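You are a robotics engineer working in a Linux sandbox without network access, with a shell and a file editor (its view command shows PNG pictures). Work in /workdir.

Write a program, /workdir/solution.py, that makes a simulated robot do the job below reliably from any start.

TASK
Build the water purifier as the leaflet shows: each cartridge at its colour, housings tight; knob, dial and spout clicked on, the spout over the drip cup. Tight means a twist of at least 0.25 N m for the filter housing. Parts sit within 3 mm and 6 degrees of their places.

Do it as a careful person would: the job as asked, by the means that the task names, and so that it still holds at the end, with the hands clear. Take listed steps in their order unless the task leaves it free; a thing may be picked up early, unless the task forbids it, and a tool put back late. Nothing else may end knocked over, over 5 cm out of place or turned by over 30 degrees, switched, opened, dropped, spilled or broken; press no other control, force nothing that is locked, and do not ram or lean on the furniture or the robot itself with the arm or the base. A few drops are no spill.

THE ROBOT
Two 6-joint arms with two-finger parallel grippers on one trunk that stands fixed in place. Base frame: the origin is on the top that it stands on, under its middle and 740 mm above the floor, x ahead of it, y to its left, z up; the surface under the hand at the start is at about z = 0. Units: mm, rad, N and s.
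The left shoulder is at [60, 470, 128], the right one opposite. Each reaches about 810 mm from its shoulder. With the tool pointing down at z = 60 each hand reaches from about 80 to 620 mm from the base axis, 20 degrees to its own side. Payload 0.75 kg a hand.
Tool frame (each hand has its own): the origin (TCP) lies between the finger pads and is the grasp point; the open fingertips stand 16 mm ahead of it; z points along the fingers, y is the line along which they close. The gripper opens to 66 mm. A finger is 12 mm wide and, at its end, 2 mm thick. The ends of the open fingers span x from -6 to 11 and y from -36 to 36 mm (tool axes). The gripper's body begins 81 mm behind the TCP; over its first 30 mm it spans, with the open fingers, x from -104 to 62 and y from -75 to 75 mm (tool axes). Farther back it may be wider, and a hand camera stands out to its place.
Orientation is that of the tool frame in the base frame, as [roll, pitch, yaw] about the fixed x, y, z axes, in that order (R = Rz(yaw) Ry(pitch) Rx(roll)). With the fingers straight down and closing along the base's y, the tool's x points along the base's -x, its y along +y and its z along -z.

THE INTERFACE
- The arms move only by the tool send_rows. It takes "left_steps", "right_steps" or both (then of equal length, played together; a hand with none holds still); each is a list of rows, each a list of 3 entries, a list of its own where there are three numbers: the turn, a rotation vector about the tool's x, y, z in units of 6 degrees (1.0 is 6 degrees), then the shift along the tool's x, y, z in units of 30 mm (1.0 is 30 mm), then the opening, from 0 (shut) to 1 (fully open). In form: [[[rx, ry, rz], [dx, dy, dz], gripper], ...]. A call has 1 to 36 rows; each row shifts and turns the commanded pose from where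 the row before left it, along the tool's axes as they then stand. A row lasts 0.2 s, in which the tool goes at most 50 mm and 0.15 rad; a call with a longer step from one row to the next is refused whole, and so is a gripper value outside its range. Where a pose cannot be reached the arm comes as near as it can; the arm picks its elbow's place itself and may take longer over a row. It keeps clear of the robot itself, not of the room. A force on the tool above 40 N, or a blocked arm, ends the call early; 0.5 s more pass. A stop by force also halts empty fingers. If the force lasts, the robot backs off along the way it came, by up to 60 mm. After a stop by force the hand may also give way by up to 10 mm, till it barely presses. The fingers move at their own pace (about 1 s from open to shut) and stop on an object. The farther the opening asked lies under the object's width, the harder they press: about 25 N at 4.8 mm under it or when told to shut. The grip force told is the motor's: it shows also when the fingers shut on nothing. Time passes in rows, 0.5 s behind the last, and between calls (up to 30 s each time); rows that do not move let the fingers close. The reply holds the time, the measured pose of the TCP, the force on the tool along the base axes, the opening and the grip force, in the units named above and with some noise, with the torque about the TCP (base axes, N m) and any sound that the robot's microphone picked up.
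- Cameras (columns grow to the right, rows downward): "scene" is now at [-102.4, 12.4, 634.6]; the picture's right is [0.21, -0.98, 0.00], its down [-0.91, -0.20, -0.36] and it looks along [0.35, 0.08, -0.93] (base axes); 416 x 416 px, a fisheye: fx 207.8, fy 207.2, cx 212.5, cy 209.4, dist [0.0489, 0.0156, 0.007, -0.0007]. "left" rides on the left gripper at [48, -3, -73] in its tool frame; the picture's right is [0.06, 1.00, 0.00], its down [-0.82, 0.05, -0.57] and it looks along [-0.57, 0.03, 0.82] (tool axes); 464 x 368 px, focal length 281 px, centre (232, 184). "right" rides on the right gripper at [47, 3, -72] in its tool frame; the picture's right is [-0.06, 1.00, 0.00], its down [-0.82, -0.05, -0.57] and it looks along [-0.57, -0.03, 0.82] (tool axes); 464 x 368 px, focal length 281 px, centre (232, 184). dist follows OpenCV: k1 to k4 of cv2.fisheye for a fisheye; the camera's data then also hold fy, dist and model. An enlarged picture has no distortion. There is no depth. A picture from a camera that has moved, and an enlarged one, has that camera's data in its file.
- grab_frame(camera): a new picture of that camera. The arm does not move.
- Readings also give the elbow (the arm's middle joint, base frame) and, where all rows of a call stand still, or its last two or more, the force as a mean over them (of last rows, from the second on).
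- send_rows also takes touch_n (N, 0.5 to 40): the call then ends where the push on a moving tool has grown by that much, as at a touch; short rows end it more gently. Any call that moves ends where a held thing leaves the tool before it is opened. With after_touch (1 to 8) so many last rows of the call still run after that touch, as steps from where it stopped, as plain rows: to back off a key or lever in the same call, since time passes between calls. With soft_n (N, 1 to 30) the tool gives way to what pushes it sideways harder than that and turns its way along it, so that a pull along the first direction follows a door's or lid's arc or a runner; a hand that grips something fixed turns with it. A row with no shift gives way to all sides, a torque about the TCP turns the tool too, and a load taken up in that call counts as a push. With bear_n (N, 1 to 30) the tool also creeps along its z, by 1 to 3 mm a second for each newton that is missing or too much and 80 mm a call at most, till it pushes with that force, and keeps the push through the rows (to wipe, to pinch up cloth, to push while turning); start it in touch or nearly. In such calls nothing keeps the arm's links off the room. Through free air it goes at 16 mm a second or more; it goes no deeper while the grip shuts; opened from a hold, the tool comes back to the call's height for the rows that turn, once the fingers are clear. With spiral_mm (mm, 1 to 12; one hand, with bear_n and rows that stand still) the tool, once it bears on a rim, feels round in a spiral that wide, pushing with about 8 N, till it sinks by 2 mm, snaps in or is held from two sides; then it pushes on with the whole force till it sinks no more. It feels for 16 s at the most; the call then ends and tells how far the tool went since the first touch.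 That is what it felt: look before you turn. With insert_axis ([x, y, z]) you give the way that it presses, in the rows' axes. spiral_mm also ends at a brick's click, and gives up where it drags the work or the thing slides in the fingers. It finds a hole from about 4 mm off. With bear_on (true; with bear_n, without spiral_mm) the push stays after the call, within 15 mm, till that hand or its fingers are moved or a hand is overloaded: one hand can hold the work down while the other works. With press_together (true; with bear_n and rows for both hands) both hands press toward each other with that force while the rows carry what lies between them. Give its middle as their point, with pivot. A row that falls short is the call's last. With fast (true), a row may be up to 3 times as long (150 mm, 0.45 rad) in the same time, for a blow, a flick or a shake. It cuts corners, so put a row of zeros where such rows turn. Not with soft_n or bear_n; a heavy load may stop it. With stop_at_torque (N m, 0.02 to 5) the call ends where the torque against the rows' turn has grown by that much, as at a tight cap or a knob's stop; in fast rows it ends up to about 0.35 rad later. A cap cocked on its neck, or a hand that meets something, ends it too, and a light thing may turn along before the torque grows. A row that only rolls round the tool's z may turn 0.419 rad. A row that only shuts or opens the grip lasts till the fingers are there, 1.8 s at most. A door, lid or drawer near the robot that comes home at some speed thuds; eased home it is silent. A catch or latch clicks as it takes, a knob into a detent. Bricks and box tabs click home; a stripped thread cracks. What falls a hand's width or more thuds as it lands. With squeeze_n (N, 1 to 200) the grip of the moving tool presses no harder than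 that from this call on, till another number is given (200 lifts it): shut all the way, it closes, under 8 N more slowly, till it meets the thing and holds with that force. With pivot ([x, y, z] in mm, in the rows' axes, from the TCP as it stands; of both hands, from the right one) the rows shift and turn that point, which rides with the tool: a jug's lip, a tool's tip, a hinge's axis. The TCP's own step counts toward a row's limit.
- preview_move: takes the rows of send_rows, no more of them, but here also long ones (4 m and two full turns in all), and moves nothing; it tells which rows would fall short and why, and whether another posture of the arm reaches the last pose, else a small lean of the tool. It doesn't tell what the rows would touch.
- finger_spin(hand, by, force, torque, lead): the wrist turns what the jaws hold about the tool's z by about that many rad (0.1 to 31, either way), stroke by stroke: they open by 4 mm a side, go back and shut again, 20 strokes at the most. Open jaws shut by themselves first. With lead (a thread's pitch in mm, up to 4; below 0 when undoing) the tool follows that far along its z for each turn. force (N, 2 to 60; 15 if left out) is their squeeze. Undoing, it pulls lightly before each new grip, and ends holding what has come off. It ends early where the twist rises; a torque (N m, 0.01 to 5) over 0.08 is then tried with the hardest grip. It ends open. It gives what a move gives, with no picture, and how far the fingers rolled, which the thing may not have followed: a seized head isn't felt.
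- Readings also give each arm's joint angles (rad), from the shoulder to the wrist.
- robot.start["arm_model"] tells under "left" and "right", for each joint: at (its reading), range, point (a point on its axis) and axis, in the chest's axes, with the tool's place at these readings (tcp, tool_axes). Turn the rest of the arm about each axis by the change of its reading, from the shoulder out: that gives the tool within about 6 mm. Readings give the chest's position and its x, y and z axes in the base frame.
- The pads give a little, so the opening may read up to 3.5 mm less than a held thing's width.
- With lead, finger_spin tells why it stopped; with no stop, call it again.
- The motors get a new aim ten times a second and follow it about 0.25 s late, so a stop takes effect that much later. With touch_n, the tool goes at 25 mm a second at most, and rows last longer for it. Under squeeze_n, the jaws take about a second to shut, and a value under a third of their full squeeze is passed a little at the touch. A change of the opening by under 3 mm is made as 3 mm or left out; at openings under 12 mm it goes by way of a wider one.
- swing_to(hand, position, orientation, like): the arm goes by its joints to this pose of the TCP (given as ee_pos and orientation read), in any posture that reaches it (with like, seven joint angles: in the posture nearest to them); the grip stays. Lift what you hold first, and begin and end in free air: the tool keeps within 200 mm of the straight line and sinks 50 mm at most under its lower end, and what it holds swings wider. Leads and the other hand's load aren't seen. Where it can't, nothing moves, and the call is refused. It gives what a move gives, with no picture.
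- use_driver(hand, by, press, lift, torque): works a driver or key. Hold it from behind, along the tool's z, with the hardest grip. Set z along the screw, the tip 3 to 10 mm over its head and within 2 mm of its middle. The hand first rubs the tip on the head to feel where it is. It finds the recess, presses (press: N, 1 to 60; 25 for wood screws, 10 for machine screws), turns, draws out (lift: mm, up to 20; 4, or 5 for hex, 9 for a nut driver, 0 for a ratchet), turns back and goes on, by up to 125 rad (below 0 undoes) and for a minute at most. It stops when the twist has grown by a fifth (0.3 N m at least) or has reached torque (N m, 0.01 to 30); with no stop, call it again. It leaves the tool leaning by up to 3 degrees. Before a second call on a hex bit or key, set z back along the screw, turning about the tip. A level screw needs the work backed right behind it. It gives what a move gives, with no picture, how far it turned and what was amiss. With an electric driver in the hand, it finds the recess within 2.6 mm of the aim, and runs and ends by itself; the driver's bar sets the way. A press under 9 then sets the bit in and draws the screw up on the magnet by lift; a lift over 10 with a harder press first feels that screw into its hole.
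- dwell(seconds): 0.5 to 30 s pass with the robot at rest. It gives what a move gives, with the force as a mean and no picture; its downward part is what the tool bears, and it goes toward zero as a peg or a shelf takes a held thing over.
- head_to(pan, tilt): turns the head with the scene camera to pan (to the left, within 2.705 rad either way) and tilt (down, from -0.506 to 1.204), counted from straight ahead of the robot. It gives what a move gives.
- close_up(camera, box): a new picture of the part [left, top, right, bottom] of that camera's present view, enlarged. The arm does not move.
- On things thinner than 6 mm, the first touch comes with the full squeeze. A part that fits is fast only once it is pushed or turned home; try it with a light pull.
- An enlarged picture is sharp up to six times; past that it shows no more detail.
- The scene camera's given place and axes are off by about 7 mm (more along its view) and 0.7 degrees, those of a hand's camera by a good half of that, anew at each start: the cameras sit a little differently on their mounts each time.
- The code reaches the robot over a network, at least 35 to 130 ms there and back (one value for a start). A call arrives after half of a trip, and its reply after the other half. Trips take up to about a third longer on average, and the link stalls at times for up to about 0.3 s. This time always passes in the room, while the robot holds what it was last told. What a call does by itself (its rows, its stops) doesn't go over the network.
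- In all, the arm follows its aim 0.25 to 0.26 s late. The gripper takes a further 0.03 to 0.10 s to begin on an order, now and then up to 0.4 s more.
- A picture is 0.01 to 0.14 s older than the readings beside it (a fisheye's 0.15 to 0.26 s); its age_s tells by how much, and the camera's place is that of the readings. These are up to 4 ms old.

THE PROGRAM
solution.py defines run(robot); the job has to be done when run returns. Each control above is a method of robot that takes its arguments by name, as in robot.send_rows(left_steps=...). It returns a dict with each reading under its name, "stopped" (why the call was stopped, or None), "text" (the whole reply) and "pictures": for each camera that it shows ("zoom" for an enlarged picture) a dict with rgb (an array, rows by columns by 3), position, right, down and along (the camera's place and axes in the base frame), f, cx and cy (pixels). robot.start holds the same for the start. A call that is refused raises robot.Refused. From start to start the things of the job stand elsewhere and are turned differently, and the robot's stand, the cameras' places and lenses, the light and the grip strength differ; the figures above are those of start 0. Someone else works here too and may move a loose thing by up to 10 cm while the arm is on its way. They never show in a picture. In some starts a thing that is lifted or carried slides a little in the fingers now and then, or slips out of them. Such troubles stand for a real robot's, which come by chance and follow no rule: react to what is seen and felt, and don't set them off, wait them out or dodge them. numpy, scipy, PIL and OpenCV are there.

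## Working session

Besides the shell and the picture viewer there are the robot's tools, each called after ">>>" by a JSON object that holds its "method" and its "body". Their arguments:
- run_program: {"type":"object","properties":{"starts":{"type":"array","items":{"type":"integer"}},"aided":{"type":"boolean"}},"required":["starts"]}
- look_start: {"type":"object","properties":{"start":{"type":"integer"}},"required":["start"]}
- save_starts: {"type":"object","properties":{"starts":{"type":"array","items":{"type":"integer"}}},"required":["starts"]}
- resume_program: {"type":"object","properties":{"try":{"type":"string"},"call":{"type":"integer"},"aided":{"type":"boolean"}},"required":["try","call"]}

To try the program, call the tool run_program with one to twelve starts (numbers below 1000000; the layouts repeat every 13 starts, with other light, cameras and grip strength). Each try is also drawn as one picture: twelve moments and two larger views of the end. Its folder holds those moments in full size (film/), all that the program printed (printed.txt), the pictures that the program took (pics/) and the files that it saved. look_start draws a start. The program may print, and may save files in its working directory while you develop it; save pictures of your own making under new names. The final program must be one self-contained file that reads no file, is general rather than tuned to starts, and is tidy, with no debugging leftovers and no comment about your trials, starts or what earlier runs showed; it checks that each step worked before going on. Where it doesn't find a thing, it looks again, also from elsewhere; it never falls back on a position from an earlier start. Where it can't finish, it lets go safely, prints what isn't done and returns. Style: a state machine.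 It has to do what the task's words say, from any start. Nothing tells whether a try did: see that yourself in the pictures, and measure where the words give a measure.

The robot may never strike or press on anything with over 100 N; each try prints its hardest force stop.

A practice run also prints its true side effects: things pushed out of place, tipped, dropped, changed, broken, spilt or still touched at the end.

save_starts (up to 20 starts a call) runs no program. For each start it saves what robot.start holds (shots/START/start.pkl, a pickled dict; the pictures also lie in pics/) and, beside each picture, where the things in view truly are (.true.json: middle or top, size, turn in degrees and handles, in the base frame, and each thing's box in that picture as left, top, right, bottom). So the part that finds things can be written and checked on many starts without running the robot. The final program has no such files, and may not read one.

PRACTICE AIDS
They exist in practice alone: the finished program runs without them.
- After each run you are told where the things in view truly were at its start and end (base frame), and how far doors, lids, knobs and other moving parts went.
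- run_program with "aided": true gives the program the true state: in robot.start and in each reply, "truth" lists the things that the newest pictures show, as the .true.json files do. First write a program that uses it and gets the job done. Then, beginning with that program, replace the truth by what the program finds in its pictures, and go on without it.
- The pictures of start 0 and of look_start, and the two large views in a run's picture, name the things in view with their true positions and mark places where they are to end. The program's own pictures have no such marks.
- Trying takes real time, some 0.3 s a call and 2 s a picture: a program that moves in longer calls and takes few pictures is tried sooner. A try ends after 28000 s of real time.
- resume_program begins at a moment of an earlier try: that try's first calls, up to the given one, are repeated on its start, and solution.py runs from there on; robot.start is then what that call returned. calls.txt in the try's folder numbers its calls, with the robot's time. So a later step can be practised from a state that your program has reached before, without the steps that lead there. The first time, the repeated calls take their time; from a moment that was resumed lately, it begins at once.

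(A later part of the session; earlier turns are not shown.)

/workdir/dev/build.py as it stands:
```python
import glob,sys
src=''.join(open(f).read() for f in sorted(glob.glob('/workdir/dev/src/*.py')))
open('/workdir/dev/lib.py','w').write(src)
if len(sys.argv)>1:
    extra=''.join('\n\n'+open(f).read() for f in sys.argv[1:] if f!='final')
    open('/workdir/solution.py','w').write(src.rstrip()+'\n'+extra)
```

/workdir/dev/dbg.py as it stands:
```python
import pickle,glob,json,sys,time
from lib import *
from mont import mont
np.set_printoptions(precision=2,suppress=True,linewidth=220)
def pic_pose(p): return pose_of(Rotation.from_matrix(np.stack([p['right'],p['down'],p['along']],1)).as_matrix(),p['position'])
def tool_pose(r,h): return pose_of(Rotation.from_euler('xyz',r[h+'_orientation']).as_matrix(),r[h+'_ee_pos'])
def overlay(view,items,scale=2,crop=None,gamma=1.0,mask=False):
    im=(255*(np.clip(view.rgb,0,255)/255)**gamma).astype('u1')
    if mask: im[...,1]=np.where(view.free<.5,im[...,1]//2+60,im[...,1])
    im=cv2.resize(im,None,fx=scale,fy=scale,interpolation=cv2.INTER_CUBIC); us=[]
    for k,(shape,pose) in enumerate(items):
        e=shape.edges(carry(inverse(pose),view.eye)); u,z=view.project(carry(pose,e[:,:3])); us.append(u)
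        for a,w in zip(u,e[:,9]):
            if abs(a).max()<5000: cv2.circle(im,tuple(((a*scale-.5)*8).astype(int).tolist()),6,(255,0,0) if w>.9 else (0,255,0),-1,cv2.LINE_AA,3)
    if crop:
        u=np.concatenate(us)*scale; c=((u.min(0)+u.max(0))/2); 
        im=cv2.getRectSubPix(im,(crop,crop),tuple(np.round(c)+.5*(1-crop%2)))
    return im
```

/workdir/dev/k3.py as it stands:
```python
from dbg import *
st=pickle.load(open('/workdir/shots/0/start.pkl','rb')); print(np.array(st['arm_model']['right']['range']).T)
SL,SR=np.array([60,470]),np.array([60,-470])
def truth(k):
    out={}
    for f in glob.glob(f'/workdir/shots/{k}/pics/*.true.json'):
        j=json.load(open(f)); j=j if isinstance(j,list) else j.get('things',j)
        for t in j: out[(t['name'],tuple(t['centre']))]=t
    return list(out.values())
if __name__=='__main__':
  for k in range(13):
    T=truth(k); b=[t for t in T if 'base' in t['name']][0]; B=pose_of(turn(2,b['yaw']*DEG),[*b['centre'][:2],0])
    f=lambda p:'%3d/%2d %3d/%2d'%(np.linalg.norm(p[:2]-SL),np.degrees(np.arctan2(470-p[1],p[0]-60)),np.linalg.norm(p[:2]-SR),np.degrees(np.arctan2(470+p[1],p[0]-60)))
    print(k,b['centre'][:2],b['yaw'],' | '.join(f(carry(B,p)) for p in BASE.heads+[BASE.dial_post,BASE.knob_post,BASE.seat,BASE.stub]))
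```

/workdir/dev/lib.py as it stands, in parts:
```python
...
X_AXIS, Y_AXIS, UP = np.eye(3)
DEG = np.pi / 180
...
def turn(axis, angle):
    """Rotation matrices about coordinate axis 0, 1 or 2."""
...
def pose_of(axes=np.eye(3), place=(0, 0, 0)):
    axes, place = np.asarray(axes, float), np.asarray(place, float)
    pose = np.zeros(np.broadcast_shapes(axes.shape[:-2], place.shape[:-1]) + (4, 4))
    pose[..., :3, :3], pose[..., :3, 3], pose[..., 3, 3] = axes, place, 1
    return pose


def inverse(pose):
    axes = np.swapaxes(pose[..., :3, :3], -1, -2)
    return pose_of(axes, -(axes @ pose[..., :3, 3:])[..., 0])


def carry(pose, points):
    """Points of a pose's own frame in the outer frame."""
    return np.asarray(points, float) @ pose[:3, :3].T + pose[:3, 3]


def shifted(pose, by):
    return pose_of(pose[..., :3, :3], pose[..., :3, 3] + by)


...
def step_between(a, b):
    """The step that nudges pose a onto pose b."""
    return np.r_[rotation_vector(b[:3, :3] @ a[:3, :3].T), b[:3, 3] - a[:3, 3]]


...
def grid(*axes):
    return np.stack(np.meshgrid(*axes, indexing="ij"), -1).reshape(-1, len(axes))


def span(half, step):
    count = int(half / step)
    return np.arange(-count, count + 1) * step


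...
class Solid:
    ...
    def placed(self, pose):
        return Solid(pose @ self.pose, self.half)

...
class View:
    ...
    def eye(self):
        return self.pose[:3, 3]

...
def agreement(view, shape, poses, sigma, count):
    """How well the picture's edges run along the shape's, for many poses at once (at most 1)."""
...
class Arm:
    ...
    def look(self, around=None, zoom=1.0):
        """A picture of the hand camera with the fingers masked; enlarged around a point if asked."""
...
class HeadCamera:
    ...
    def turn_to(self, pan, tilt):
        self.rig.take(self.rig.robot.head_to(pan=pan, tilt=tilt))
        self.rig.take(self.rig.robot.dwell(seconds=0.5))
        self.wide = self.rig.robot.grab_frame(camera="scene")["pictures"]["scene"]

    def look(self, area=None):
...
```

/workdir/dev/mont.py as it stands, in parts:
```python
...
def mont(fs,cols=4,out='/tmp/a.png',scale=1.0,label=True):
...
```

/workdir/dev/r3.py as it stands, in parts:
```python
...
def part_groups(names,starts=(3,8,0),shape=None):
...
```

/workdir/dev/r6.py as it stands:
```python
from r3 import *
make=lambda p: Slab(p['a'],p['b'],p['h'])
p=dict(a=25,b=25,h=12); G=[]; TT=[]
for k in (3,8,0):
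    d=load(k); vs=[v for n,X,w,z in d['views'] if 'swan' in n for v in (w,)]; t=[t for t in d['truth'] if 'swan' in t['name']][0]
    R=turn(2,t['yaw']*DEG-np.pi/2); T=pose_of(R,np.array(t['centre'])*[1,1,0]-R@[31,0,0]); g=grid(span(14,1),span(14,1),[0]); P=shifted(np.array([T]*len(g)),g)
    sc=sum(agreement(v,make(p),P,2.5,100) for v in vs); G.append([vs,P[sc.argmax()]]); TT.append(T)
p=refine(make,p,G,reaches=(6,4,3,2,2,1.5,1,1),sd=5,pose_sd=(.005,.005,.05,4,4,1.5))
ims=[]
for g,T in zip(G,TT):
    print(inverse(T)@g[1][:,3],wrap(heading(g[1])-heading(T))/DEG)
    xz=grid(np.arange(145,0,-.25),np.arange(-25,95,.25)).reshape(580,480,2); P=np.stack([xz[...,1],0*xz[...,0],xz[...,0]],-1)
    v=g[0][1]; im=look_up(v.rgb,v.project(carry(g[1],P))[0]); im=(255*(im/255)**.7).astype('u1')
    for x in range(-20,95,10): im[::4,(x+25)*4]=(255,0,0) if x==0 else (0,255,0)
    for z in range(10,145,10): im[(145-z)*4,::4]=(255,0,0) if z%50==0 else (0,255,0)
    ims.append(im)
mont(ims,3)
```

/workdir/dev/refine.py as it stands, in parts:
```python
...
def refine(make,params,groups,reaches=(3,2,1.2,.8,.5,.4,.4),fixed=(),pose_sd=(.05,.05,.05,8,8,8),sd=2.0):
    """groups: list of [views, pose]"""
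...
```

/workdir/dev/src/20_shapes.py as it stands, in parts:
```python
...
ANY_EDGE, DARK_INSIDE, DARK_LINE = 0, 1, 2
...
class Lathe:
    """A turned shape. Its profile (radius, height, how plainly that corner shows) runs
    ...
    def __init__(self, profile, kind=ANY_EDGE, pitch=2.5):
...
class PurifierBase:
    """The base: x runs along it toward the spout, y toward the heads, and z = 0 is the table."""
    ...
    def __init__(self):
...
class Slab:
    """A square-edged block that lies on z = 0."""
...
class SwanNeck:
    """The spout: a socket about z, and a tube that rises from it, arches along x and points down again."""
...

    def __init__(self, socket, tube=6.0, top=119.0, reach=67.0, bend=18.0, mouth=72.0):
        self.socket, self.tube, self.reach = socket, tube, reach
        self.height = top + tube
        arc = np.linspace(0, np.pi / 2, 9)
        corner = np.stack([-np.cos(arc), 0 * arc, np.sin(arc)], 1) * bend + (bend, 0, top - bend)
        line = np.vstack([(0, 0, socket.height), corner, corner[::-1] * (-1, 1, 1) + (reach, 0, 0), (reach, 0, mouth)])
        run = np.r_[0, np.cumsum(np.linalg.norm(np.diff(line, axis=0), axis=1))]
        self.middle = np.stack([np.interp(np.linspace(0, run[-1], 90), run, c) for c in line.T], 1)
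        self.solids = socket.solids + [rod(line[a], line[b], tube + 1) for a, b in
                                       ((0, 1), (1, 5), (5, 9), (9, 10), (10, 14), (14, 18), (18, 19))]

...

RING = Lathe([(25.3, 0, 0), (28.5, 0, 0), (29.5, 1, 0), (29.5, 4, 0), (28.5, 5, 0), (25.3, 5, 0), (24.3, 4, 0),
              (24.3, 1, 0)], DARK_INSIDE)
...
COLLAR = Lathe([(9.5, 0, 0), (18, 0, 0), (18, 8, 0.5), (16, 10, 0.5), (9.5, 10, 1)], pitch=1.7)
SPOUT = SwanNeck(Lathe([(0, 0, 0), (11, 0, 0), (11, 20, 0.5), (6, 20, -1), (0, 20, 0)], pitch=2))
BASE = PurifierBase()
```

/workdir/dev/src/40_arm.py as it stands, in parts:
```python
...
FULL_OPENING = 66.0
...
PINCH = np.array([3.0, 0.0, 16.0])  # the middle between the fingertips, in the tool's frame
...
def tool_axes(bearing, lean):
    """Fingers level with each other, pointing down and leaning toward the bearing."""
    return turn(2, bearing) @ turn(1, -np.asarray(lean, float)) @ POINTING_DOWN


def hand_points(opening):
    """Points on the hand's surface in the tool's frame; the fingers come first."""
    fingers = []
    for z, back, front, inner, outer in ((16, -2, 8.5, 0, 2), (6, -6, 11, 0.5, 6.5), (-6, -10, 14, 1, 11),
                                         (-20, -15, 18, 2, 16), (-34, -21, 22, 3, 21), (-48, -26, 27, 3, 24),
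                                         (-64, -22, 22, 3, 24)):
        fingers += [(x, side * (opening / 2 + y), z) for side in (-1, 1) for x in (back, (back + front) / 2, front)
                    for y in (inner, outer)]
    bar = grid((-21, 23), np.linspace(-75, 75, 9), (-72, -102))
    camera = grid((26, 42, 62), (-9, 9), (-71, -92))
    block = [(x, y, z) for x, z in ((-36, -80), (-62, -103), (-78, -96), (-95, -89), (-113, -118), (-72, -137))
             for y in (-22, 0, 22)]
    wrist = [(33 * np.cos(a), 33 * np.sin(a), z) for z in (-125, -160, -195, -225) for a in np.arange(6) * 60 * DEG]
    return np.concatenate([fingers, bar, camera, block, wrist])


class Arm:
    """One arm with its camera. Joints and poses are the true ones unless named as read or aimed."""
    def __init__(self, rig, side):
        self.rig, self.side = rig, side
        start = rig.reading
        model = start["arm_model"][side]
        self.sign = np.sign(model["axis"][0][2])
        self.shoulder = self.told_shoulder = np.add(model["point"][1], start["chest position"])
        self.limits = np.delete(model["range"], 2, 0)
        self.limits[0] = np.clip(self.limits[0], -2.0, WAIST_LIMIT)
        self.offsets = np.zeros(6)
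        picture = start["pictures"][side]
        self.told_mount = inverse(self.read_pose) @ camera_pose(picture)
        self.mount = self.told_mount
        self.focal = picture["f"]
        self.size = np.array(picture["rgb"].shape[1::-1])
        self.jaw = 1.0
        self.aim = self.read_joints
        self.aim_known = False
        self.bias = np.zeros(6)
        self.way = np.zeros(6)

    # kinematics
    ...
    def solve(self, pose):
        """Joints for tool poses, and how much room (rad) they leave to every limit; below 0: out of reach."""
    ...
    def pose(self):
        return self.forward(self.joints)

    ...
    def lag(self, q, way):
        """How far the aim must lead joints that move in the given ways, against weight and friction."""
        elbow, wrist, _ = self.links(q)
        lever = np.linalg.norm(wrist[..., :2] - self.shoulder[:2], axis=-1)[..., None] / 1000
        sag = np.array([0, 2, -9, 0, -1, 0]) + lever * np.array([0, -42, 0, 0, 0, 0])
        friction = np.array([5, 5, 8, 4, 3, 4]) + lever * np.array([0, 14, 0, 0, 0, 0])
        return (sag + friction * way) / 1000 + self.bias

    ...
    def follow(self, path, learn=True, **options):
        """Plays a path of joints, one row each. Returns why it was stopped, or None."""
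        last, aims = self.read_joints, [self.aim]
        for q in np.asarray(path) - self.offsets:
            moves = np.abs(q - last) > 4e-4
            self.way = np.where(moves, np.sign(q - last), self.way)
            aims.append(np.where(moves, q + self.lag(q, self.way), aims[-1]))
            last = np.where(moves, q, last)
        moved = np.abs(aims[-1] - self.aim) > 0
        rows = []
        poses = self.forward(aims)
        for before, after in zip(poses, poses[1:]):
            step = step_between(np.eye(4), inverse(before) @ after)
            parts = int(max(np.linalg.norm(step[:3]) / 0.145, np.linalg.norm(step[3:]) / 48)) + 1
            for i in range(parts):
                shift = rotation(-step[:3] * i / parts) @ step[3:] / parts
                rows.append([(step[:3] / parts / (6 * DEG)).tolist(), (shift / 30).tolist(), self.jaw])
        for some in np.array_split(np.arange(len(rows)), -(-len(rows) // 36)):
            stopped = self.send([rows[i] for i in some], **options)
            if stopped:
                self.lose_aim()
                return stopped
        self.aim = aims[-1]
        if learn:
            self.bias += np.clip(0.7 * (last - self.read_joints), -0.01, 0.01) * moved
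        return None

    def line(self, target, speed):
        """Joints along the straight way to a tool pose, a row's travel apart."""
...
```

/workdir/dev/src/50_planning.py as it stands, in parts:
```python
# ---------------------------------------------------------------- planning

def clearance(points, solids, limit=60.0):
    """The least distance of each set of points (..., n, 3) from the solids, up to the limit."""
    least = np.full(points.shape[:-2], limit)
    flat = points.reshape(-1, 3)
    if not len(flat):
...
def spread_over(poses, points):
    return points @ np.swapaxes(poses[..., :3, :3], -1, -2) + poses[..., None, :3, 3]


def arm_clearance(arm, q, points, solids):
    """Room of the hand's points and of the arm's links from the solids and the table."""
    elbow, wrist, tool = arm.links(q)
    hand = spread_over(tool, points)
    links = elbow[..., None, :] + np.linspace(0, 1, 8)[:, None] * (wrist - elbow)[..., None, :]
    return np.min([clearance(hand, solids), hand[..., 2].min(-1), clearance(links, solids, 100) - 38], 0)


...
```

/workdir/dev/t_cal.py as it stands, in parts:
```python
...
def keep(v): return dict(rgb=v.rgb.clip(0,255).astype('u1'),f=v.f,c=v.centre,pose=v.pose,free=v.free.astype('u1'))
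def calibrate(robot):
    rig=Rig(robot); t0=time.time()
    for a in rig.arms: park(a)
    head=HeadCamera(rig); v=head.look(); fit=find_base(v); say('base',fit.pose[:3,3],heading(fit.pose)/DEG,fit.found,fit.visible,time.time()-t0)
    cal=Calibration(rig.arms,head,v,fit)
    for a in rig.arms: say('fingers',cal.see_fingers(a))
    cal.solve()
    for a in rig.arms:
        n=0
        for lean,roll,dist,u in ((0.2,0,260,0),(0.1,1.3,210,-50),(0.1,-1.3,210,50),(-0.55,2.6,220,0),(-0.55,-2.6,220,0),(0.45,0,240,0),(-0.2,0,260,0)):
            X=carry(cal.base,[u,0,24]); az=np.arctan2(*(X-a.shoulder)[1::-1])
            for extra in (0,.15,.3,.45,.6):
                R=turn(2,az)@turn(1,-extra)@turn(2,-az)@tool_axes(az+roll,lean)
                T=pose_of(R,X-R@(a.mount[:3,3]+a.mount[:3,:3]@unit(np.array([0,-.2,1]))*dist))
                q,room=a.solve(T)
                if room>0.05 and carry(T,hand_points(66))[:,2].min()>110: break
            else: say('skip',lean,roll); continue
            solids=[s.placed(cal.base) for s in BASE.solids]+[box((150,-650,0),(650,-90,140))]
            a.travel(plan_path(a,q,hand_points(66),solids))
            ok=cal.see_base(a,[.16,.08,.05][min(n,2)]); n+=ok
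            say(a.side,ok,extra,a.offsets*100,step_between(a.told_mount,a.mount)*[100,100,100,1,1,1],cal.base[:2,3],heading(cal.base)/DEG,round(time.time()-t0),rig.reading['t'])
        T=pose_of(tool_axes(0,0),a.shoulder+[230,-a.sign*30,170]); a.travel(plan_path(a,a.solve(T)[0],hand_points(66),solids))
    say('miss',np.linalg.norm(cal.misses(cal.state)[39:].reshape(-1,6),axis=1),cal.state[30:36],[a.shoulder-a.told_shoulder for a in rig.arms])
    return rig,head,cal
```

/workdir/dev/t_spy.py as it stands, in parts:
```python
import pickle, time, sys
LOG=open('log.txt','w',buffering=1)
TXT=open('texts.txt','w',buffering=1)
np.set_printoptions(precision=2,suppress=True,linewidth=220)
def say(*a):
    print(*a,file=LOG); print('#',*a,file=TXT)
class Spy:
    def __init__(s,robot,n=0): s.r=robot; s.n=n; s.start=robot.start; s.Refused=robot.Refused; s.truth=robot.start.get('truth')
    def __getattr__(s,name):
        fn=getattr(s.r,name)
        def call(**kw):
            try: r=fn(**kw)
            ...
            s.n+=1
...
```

View /tmp/a.png

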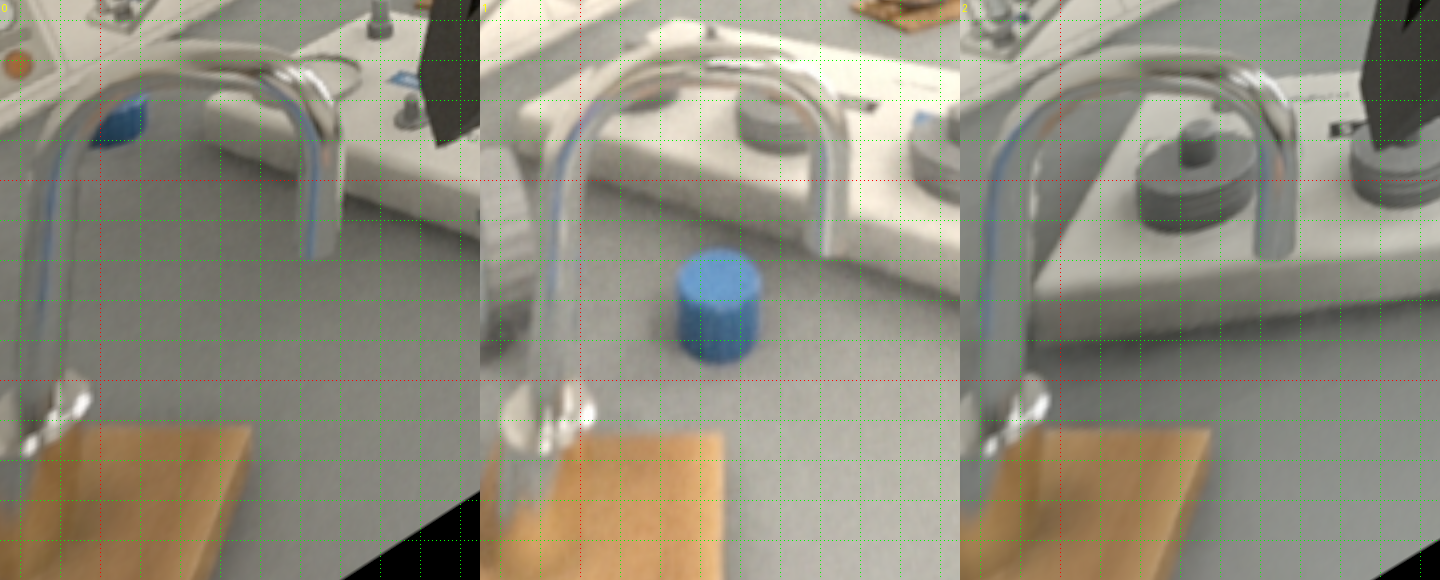

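```bash
cd /workdir/dev; python3 - <<'EOF'
p='src/20_shapes.py'; s=open(p).read()
a=s.index("    def __init__(self, socket"); b=s.index("        run = np.r_[0, np.cumsum")
s=s[:a]+'''    def __init__(self, socket, tube, top, reach, bends, mouth):
        self.socket, self.tube, self.reach = socket, tube, reach
        self.height = top + tube
        arc = np.linspace(0, np.pi / 2, 9)
        corner = np.stack([1 - np.cos(arc), 0 * arc, np.sin(arc) - 1], 1)
        line = np.vstack([(0, 0, socket.height), corner * bends[0] + (0, 0, top),
                          corner[::-1] * (-bends[1], 0, bends[1]) + (reach, 0, top), (reach, 0, mouth)])
'''+s[b:]
s=s.replace("(0, 20, 0)], pitch=2))","(0, 20, 0)], pitch=2), 5.3, 119.5, 67.7, (34, 22), 73)")
open(p,'w').write(s)
EOF
python3 build.py; cat >> r6.py <<'EOF'
def make2(p):
    g=type('P',(),p); return SwanNeck(Lathe([(0,0,0),(g.r,0,0),(g.r,g.h-g.c,.5),(g.r2,g.h,.5),(5,g.h,-1),(0,g.h,0)],pitch=2),g.tube,g.top,g.reach,(g.b1,g.b2),g.mouth)
q=dict(r=11,h=26,c=2,r2=9,tube=5.3,top=119.5,reach=68,b1=34,b2=22,mouth=73); G2=[]
for vs,B in G:
    T=B@pose_of(turn(1,4*DEG),(-16,0,12)); g=grid(span(6,1),span(6,1),span(1,1)); P=shifted(np.array([T]*len(g)),g)
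    sc=sum(agreement(v,make2(q),P,1.5,150) for v in vs); G2.append([vs,P[sc.argmax()]])
q=refine(make2,q,G2,reaches=(3,2,2,1.5,1,1),fixed=('r','c','r2'),sd=5,pose_sd=(.01,.01,.02,3,3,1))
for g,h in zip(G2,G): print(step_between(np.eye(4),inverse(h[1])@g[1])/[DEG,DEG,DEG,1,1,1])
mont([overlay(g[0][i],[(make2(q),g[1]),(make(p),h[1])],2.5,crop=500) for g,h in zip(G2,G) for i in (0,1)],3)
EOF
python3 r6.py
```

```text
found 0.65 a=27.49(0.12) b=28.06(0.09) h=10.52(0.36)
[13.15  4.08 -1.35  1.  ] -0.21380277194686223
[ 9.72  0.58 -0.95  1.  ] -0.8205075674202368
[13.12 -5.87  2.68  1.  ] 0.979625216566801
found 0.50 h=32.09(0.36) tube=4.89(0.03) top=120.53(0.40) reach=67.44(0.15) b1=35.73(0.39) b2=21.16(0.42) mouth=71.83(1.73)
[  1.14   3.72   1.61 -17.99   0.3   12.  ]
[ 0.07  3.28  0.55 -8.95 -0.04 10.65]
[  0.68   2.9    2.65 -17.07  -0.55  10.56]
```

View /tmp/a.png

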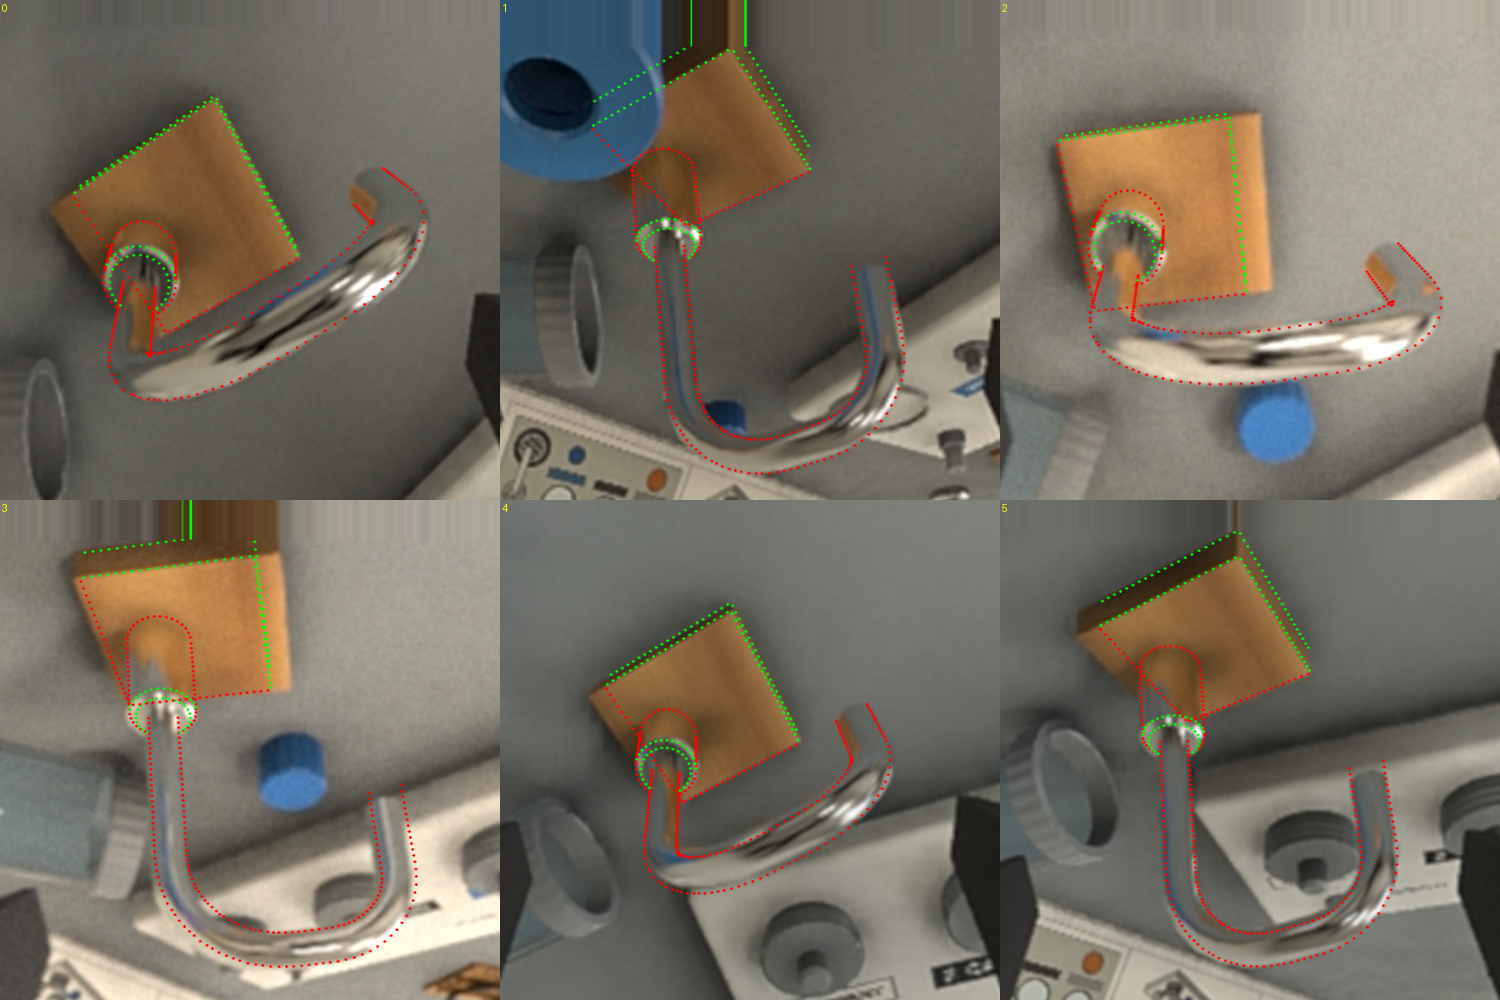

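```bash
cd /workdir/dev; sed -i 's/p=dict(a=25,b=25,h=12)/p=dict(a=32,b=28,h=11)/; s/-R@\[31,0,0\]/-R@[20,0,0]/; s/(-16,0,12)/(-13.5,0,11)/; s/h=26,c=2,r2=9,tube=5.3,top=119.5,reach=68,b1=34,b2=22/h=30,c=3,r2=8,tube=5,top=120,reach=68,b1=36,b2=21/; s/fixed=(.r.,.c.,.r2.)/fixed=("r","top")/' r6.py; python3 r6.py
cat > r7.py <<'EOF'
from r3 import *
def go(names,mk,p,fixed):
    make=lambda p: mk(type('P',(),p))
    G=[g[:2] for g in part_groups(names,shape=make(p))]
    print(names[0],end=' '); return refine(make,p,G,fixed=fixed,reaches=(1.5,1,.7,.5,.5,.4),pose_sd=(.006,.006,.006,3,3,3),sd=1.5)
go(['sealing ring'],lambda g:Lathe([(g.i+g.ci,0,0),(29.5-g.c,0,0),(29.5,g.c,0),(29.5,5-g.c,0),(29.5-g.c,5,0),(g.i+g.ci,5,0),(g.i,5-g.ci,0),(g.i,g.ci,0)],DARK_INSIDE),dict(i=24.3,c=1,ci=1),())
go(['sediment cartridge','carbon cartridge','membrane cartridge'],lambda g:Lathe([(g.b2,0,.5),(20,0,0),(20,g.cap,.3),(g.r,g.cap,-1),(g.r,g.h-g.cap,-1),(20,g.h-g.cap,.3),(20,g.h-g.c,.5),(20-g.c,g.h,.5),(g.b2,g.h,.5),(g.b,g.h-1,.5),(g.b,1,.5)]),dict(b=7.6,b2=8.5,cap=5,r=19.3,h=95,c=.6),())
go(['filter housing'],lambda g:Lathe([(g.i,0,.5),(g.R,0,.5),(g.R,g.ch,.5),(g.r,g.ch,.5),(g.r1,113-g.c,.5),(g.r2,113,.5),(0,113,0),(0,110,0),(g.i,110,-1)]),dict(i=24.5,R=29.3,ch=14,r=27,r1=26.5,c=3,r2=24),())
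go(['month dial'],lambda g:Lathe([(0,0,0),(19.7,0,0),(19.7,14-g.c,.5),(g.r2,14,.5),(0,14,0)]),dict(c=1.5,r2=18.5),())
go(['flow knob'],lambda g:Lathe([(0,0,0),(14.6,0,0),(14.6,20-g.c,.5),(g.r2,20,.5),(0,20,0)]),dict(c=1.5,r2=13.5),())
go(['drip cup'],lambda g:Lathe([(0,0,0),(g.r0,0,0),(27,g.c0,0),(27,22,1),(g.i,22,1),(g.i,g.l,.5),(g.i2,g.l,.5),(g.i2,g.f,.3),(0,g.f,0)]),dict(r0=26,c0=1,i=24.2,l=17,i2=21.8,f=3),())
go(['drip grille'],lambda g:Lathe([(0,0,0),(g.r0,0,0),(23.5,g.c0,0),(23.5,9-g.c,.7),(g.r2,9,.5),(0,9,0)]),dict(r0=22.5,c0=1.2,c=1,r2=22.5),())
go(['spout collar'],lambda g:Lathe([(g.i,0,0),(18,0,0),(18,10-g.c,.5),(g.r2,10,.5),(g.i,10,1)],pitch=1.7),dict(i=9.5,c=2,r2=16),())
EOF
python3 r7.py
```

```text
found 0.74 a=32.15(0.09) b=28.01(0.08) h=10.66(0.33)
[-2.54  4.14 -1.24  1.  ] -0.10734398964887194
[ 2.72  0.63 -0.81  1.  ] -1.3674985121718917
[-2.46 -5.85  2.62  1.  ] 0.6431737546470163
found 0.51 h=30.23(0.33) c=0.98(0.43) r2=10.41(0.25) tube=4.71(0.03) reach=68.27(0.15) b1=37.13(0.39) b2=21.22(0.43) mouth=74.54(1.68)
[  1.33   3.34   1.33 -13.54   0.24  12.1 ]
[ -0.     3.47   1.06 -13.66  -1.01  11.22]
[  0.73   3.02   3.53 -13.07  -1.58  10.91]
sealing ring found 0.98 i=23.92(0.02) c=0.82(0.05) ci=0.85(0.05)
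sediment cartridge found 0.90 b=8.51(0.12) b2=7.61(0.02) cap=3.89(0.05) r=19.62(0.02) h=93.94(0.16) c=0.02(0.02)
filter housing found 0.64 i=24.09(0.11) R=29.49(0.04) ch=14.22(0.05) r=27.24(0.03) r1=26.76(0.03) c=2.96(0.07) r2=25.03(0.06)
month dial found 0.87 c=1.64(0.06) r2=18.55(0.02)
flow knob found 0.74 c=1.73(0.08) r2=13.53(0.04)
drip cup found 0.82 r0=26.00(1.50) c0=0.94(0.10) i=24.11(0.02) l=17.12(0.07) i2=20.90(0.03) f=5.33(0.14)
drip grille found 1.00 r0=22.04(0.09) c0=1.55(0.07) c=1.12(1.01) r2=23.51(0.03)
spout collar found 0.94 i=9.48(0.01) c=1.98(0.03) r2=15.98(0.01)
```

```bash
cd /workdir/dev; python3 - <<'EOF'
p='src/20_shapes.py'; s=open(p).read()
a=s.index("RING = Lathe")
s=s[:a]+'''RING = Lathe([(24.8, 0, 0), (28.7, 0, 0), (29.5, 0.8, 0), (29.5, 4.2, 0), (28.7, 5, 0), (24.8, 5, 0), (24, 4.2, 0),
              (24, 0.8, 0)], DARK_INSIDE)
CARTRIDGE = Lathe([(7.6, 0, 0.5), (19.3, 0, 0), (19.9, 1, 0), (19.8, 94.7, 0.7), (7.6, 94.7, 1)])
HOUSING = Lathe([(24.1, 0, 0.7), (29.5, 0, 0.7), (29.5, 14.2, 0.7), (27.2, 14.2, 0.3), (26.8, 110, 0.2), (25, 113, 0),
                 (0, 113, 0), (0, 110, 0), (24.1, 110, -1)])
DIAL = Lathe([(0, 0, 0), (19.7, 0, 0), (19.7, 12.4, 0.3), (18.5, 14, 0.3), (0, 14, 0)], pitch=2)
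KNOB = Lathe([(0, 0, 0), (14.6, 0, 0), (14.6, 18.3, 0.3), (13.5, 20, 0.3), (0, 20, 0)], pitch=1.7)
CUP = Lathe([(0, 0, 0), (26, 0, 0), (27, 1, 0), (27, 22, 1), (24.1, 22, 1), (24.1, 17, 0.3), (20.9, 17, 0.5),
             (20.9, 5, 0.3), (0, 5, 0)])
GRILLE = Lathe([(0, 0, 0), (22, 0, 0), (23.5, 1.5, 0), (23.5, 9, 0.7), (0, 9, 0)])
COLLAR = Lathe([(9.5, 0, 0), (18, 0, 0), (18, 8, 0.5), (16, 10, 0.5), (9.5, 10, 1)], pitch=1.7)
SOCKET = Lathe([(0, 0, 0), (11, 0, 0), (11, 29, 0.5), (10.4, 30.2, 0.5), (5, 30.2, -1), (0, 30.2, 0)], pitch=2)
SPOUT = SwanNeck(SOCKET, tube=4.85, top=120.0, reach=68.0, bends=(37.0, 21.0), mouth=74.0)
PEG_BLOCK = Slab(32, 28, 11)
SPOUT_ON_PEG = pose_of(turn(1, 3.5 * DEG), (-13.5, 0, 12))
BASE = PurifierBase()


# ------------------------------------------------------------------- parts

@dataclass(frozen=True, eq=False)
class Kind:
    """A kind of part: how it is held and how it goes on."""
    shape: object
    width: float    # between the fingers
    hold: float     # height over its foot at which the pads meet its axis
    past: float     # how far the fingertips reach beyond that point
    squeeze: float
    rest: float     # height of its foot over the deck when it is home
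    entry: float    # how far above that it first meets what it goes on
    push: float     # the force that takes it home


SEAL = Kind(RING, width=59, hold=1.0, past=0, squeeze=3, rest=0, entry=15, push=0)
FILTER = Kind(CARTRIDGE, width=40, hold=80, past=8, squeeze=200, rest=14.7, entry=15.5, push=15)
BOWL = Kind(HOUSING, width=54, hold=95, past=8, squeeze=200, rest=14, entry=97, push=5)
MONTH_DIAL = Kind(DIAL, width=39.5, hold=3.0, past=0, squeeze=200, rest=2, entry=10, push=25)
FLOW_KNOB = Kind(KNOB, width=29.5, hold=6.0, past=0, squeeze=200, rest=2, entry=10, push=25)
DRIP_CUP = Kind(CUP, width=54, hold=9.0, past=0, squeeze=15, rest=0, entry=5, push=0)
DRIP_GRILLE = Kind(GRILLE, width=47, hold=4.5, past=0, squeeze=15, rest=17, entry=5, push=0)
SPOUT_COLLAR = Kind(COLLAR, width=36, hold=2.0, past=0, squeeze=15, rest=0, entry=25, push=0)
SWAN_NECK = Kind(SPOUT, width=10, hold=70, past=8, squeeze=200, rest=10.3, entry=15, push=25)


@dataclass(eq=False)
class Part:
    name: str
    kind: Kind
    seat: np.ndarray         # where it belongs, in the frame of the purifier's base
    pose: np.ndarray = None  # where it is, if that is known
    home: bool = False
    tries: int = 0

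    @property
    def solids(self):
        return [solid.placed(self.pose) for solid in self.kind.shape.solids]

    @property
    def middle(self):
        return carry(self.pose, UP * self.kind.shape.height / 2)


def leaflet_steps():
    """The parts in the leaflet's order."""
    steps = [(f"sealing ring {i + 1}", SEAL, at) for i, at in enumerate(BASE.heads)]
    steps += [(f"{name} cartridge", FILTER, at) for name, at in zip(("sediment", "carbon", "membrane"), BASE.heads)]
    steps += [(f"filter housing {i + 1}", BOWL, BASE.heads[i]) for i in (1, 0, 2)]
    steps += [("month dial", MONTH_DIAL, BASE.dial_post), ("flow knob", FLOW_KNOB, BASE.knob_post),
              ("drip cup", DRIP_CUP, BASE.seat), ("drip grille", DRIP_GRILLE, BASE.seat),
              ("spout collar", SPOUT_COLLAR, BASE.stub), ("spout", SWAN_NECK, BASE.stub)]
    to_cup = BASE.seat - BASE.stub
    axes = turn(2, (np.arctan2(to_cup[1], to_cup[0]) - np.pi / 2) / 2)
    return [Part(name, kind, pose_of(axes, at + UP * kind.rest)) for name, kind, at in steps]


'''
open(p,'w').write(s)

p='src/40_arm.py'; s=open(p).read()
s=s.replace("bar = grid((-21, 23), np.linspace(-75, 75, 9), (-72, -102))","bar = grid((-21, 1, 23), np.linspace(-75, 75, 9), (-72, -102))")
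s=s.replace("        self.bias = np.zeros(6)\n        self.way = np.zeros(6)\n","        self.bias, self.play, self.way = np.zeros((3, 6))\n")
s=s.replace("return (sag + friction * way) / 1000 + self.bias","return (sag + friction * way) / 1000 + self.bias + self.play * way")
s=s.replace('''        if learn:
            self.bias += np.clip(0.7 * (last - self.read_joints), -0.01, 0.01) * moved
''','''        if learn:
            miss = np.clip(last - self.read_joints, -0.01, 0.01) * moved
            self.bias += 0.45 * miss
            self.play = np.clip(self.play + 0.35 * miss * self.way, -0.006, 0.008)
''')
open(p,'w').write(s)

p='src/50_planning.py'; s=open(p).read()
s+='''def grasps_of(kind):
    """Tool poses in a part's own frame, with what each costs."""
    slim = kind.past == 0
    leans = np.array([0, 8, 16, 24, 32, 40] + ([] if slim else [48, 56, 65, 75, 85, 95])) * DEG
    leans = np.r_[leans, -leans[1:]]
    bearings, leans = grid([0.0] if kind.shape.round else np.arange(24) * 15 * DEG, leans).T
    axes = tool_axes(bearings, leans)
    pads = PINCH - kind.past * UP + slim * 2.75 * np.sign(leans)[:, None] * X_AXIS
    heights = kind.hold + slim * 2.5 * np.abs(np.sin(leans))
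    grasps = pose_of(axes, heights[:, None] * UP - (axes @ pads[..., None])[..., 0])
    beside = kind.shape.solids[2:]
    fits = clearance(spread_over(grasps, hand_points(kind.width)[FINGER_POINTS:]), kind.shape.solids) > 8
    for opening in np.linspace(kind.width + 2, spread_for(kind), 4):
        fits &= clearance(spread_over(grasps, hand_points(opening)), beside) > 0
    return grasps[fits], np.abs(leans[fits])


def spread_for(kind):
    return min(kind.width + 26, FULL_OPENING)


def backed(tool, distance=BACK_OFF):
    return shifted(tool, -distance * tool[..., :3, 2])


def stance_quality(arm, tools, rise, opening, solids):
    """How well the arm can stand at tool poses, come to them along the fingers and rise from
    them: from 0 to 2, or minus infinity if it cannot."""
    ways = np.stack([tools, backed(tools), shifted(tools, rise * UP), backed(tools, BACK_OFF / 2),
                     shifted(tools, rise / 2 * UP)], 1)
    q, room = arm.solve(ways)
    room = room.min(1)
    able = (room > 0) & (np.ptp(q, axis=1).max(1) < 1.0)
    quality = np.full(len(tools), -np.inf)
    if able.any():
        points = hand_points(opening)
        tips = spread_over(shifted(tools[able], 6 * UP), points[:TIP_POINTS])
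        tips = np.minimum(clearance(tips, solids), tips[..., 2].min(-1))
        rest = arm_clearance(arm, q[able], points[TIP_POINTS:], solids).min(1)
        twist = np.abs(q[able, 0, 3]) * 0.15 + np.abs(q[able, 0, 5]) * 0.05
        quality[able] = np.where((tips > 4) & (rest > 5),
                                 np.minimum(room[able] / 0.3, 1) ** 0.5 + np.minimum(rest / 25, 1) - twist, -np.inf)
    return quality


def stances(arm, kind, pose, grasps, rise, solids):
    """For each grasp of a part at a pose: the best tool pose and its quality."""
    spins = np.eye(4)[None]
    if kind.shape.round:
        upward = pose[2, :2]
        lying = np.linalg.norm(upward) > 0.5
        angles = np.arctan2(upward[1], upward[0]) + np.arange(0, 360, 180 if lying else 10) * DEG
        spins = pose_of(turn(2, angles))
    tools = pose @ spins @ grasps[:, None]
    quality = stance_quality(arm, tools.reshape(-1, 4, 4), rise, spread_for(kind), solids).reshape(len(grasps), -1)
    best = quality.argmax(1)
    return tools[np.arange(len(grasps)), best], quality.max(1)


'''
s=s.replace("# ---------------------------------------------------------------- planning\n","""# ---------------------------------------------------------------- planning

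TIP_POINTS, FINGER_POINTS = 24, 84  # so many of the hand's points lie on the fingertips and on the fingers
BACK_OFF = 60.0

""")
open(p,'w').write(s)
EOF
python3 build.py; cat > p1.py <<'EOF'
from k3 import *
class FakeRig:
    def __init__(s,start): s.reading=start; s.arms=[Arm(s,'left'),Arm(s,'right')]
def true_pose(t):
    c=np.array(t['centre'],float); yaw=t['yaw']*DEG
    if 'spout' in t['name'] and 'swan' in t['name']:
        R=turn(2,yaw-np.pi/2)@turn(1,t['tilt']*DEG); return pose_of(R,c-R@[31,0,62.5])
    if t['tilt']>45:
        R=turn(2,yaw)@turn(1,t['tilt']*DEG); return pose_of(R,c-R[:,2]*t['size'][2]/2)
    return pose_of(turn(2,yaw),[*c[:2],t['foot_top_z'][0]])
def true_parts(T):
    parts=leaflet_steps(); T=list(T)
    for p in parts:
        n={'spout':'swan-neck spout'}.get(p.name,p.name.rstrip(' 123')); t=[t for t in T if t['name']==n][0]; T.remove(t); p.pose=true_pose(t)
    b=[t for t in T if 'base' in t['name']][0]
    return parts,true_pose(b)
if __name__=='__main__':
  rig=FakeRig(st)
  for k in range(13):
    parts,B=true_parts(truth(k)); out=[]; t0=time.time()
    for p in parts:
        solids=[s.placed(B) for s in BASE.solids]+[s for o in parts if o is not p for s in o.solids]
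        G,lean=grasps_of(p.kind); best=(-9,'',0,0,0)
        for a in rig.arms:
            A=stances(a,p.kind,p.pose,G,45 if p.kind is SWAN_NECK else 25,solids)[1]; C=stances(a,p.kind,B@p.seat,G,p.kind.entry+10,solids)[1]
            q=np.minimum(A,C)+.2*np.maximum(A,C)-.6*lean; i=q.argmax()
            if q[i]>best[0]: best=(q[i],a.side[0],lean[i]/DEG,A[i],C[i])
        out.append('%s:%s%d(%.1f,%.1f)'%(p.name.split()[-1 if p.name[-1] not in '123e' or 'grille' in p.name else 0][:4],*best[1:])); p.pose=B@p.seat
    print(k,' '.join(out),round(time.time()-t0))
EOF
python3 p1.py
```

```text
[[-3.05 -1.82  0.    0.03 -3.05 -1.83 -3.05]
 [ 3.05  1.22  0.    3.11  3.05  2.2   3.05]]
0 seal:l8(2.0,1.4) seal:l0(2.0,1.3) seal:l24(2.0,1.3) sedi:r0(2.0,2.0) carb:r0(2.0,1.8) memb:r24(1.9,1.7) filt:0(0.0,0.0) filt:r16(2.0,1.7) filt:0(0.0,0.0) dial:0(0.0,0.0) knob:0(0.0,0.0) cup:0(0.0,0.0) gril:l24(1.9,1.6) coll:l32(1.7,0.4) spou:0(0.0,0.0) 16Traceback (most recent call last):
  File "/workdir/dev/p1.py", line 20, in <module>
    parts,B=true_parts(truth(k)); out=[]; t0=time.time()
            ~~~~~~~~~~^^^^^^^^^^
  File "/workdir/dev/p1.py", line 14, in true_parts
    n={'spout':'swan-neck spout'}.get(p.name,p.name.rstrip(' 123')); t=[t for t in T if t['name']==n][0]; T.remove(t); p.pose=true_pose(t)
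                                                                       ~~~~~~~~~~~~~~~~~~~~~~~~~~~~~~^^^
IndexError: list index out of range
```

```bash
cd /workdir/dev; cat > t3.py <<'EOF'
def run(robot):
    robot=Spy(robot); rig,head,cal=calibrate(robot)
    out={'scene':keep(head.look()),'views':[],'base':cal.base}
    seen={}
    for pan in (0,.6,-.6):
        head.turn_to(pan,1.0)
        for t in robot.truth: seen[t['name'],tuple(t['centre'])]=t
    out['truth']=list(seen.values())
    pickle.dump(out,open('log.pkl','wb'))
EOF
sed -i 's/solids=\[s.placed(cal.base) for s in BASE.solids\]+\[box((150,-650,0),(650,-90,140))\]/solids=[box((100,-650,0),(650,650,60)),box((150,-650,0),(650,-90,140)),box((545,-300,0),(700,300,280))]/; s/if room>0.05 and carry(T,hand_points(66))\[:,2\].min()>110: break/if room>0.05 and carry(T,hand_points(66))[:,2].min()>110 and carry(T,hand_points(66))[:,0].max()<530: break/' t_cal.py; python3 build.py t_spy.py t_cal.py t3.py
```

```text
(no output)
```

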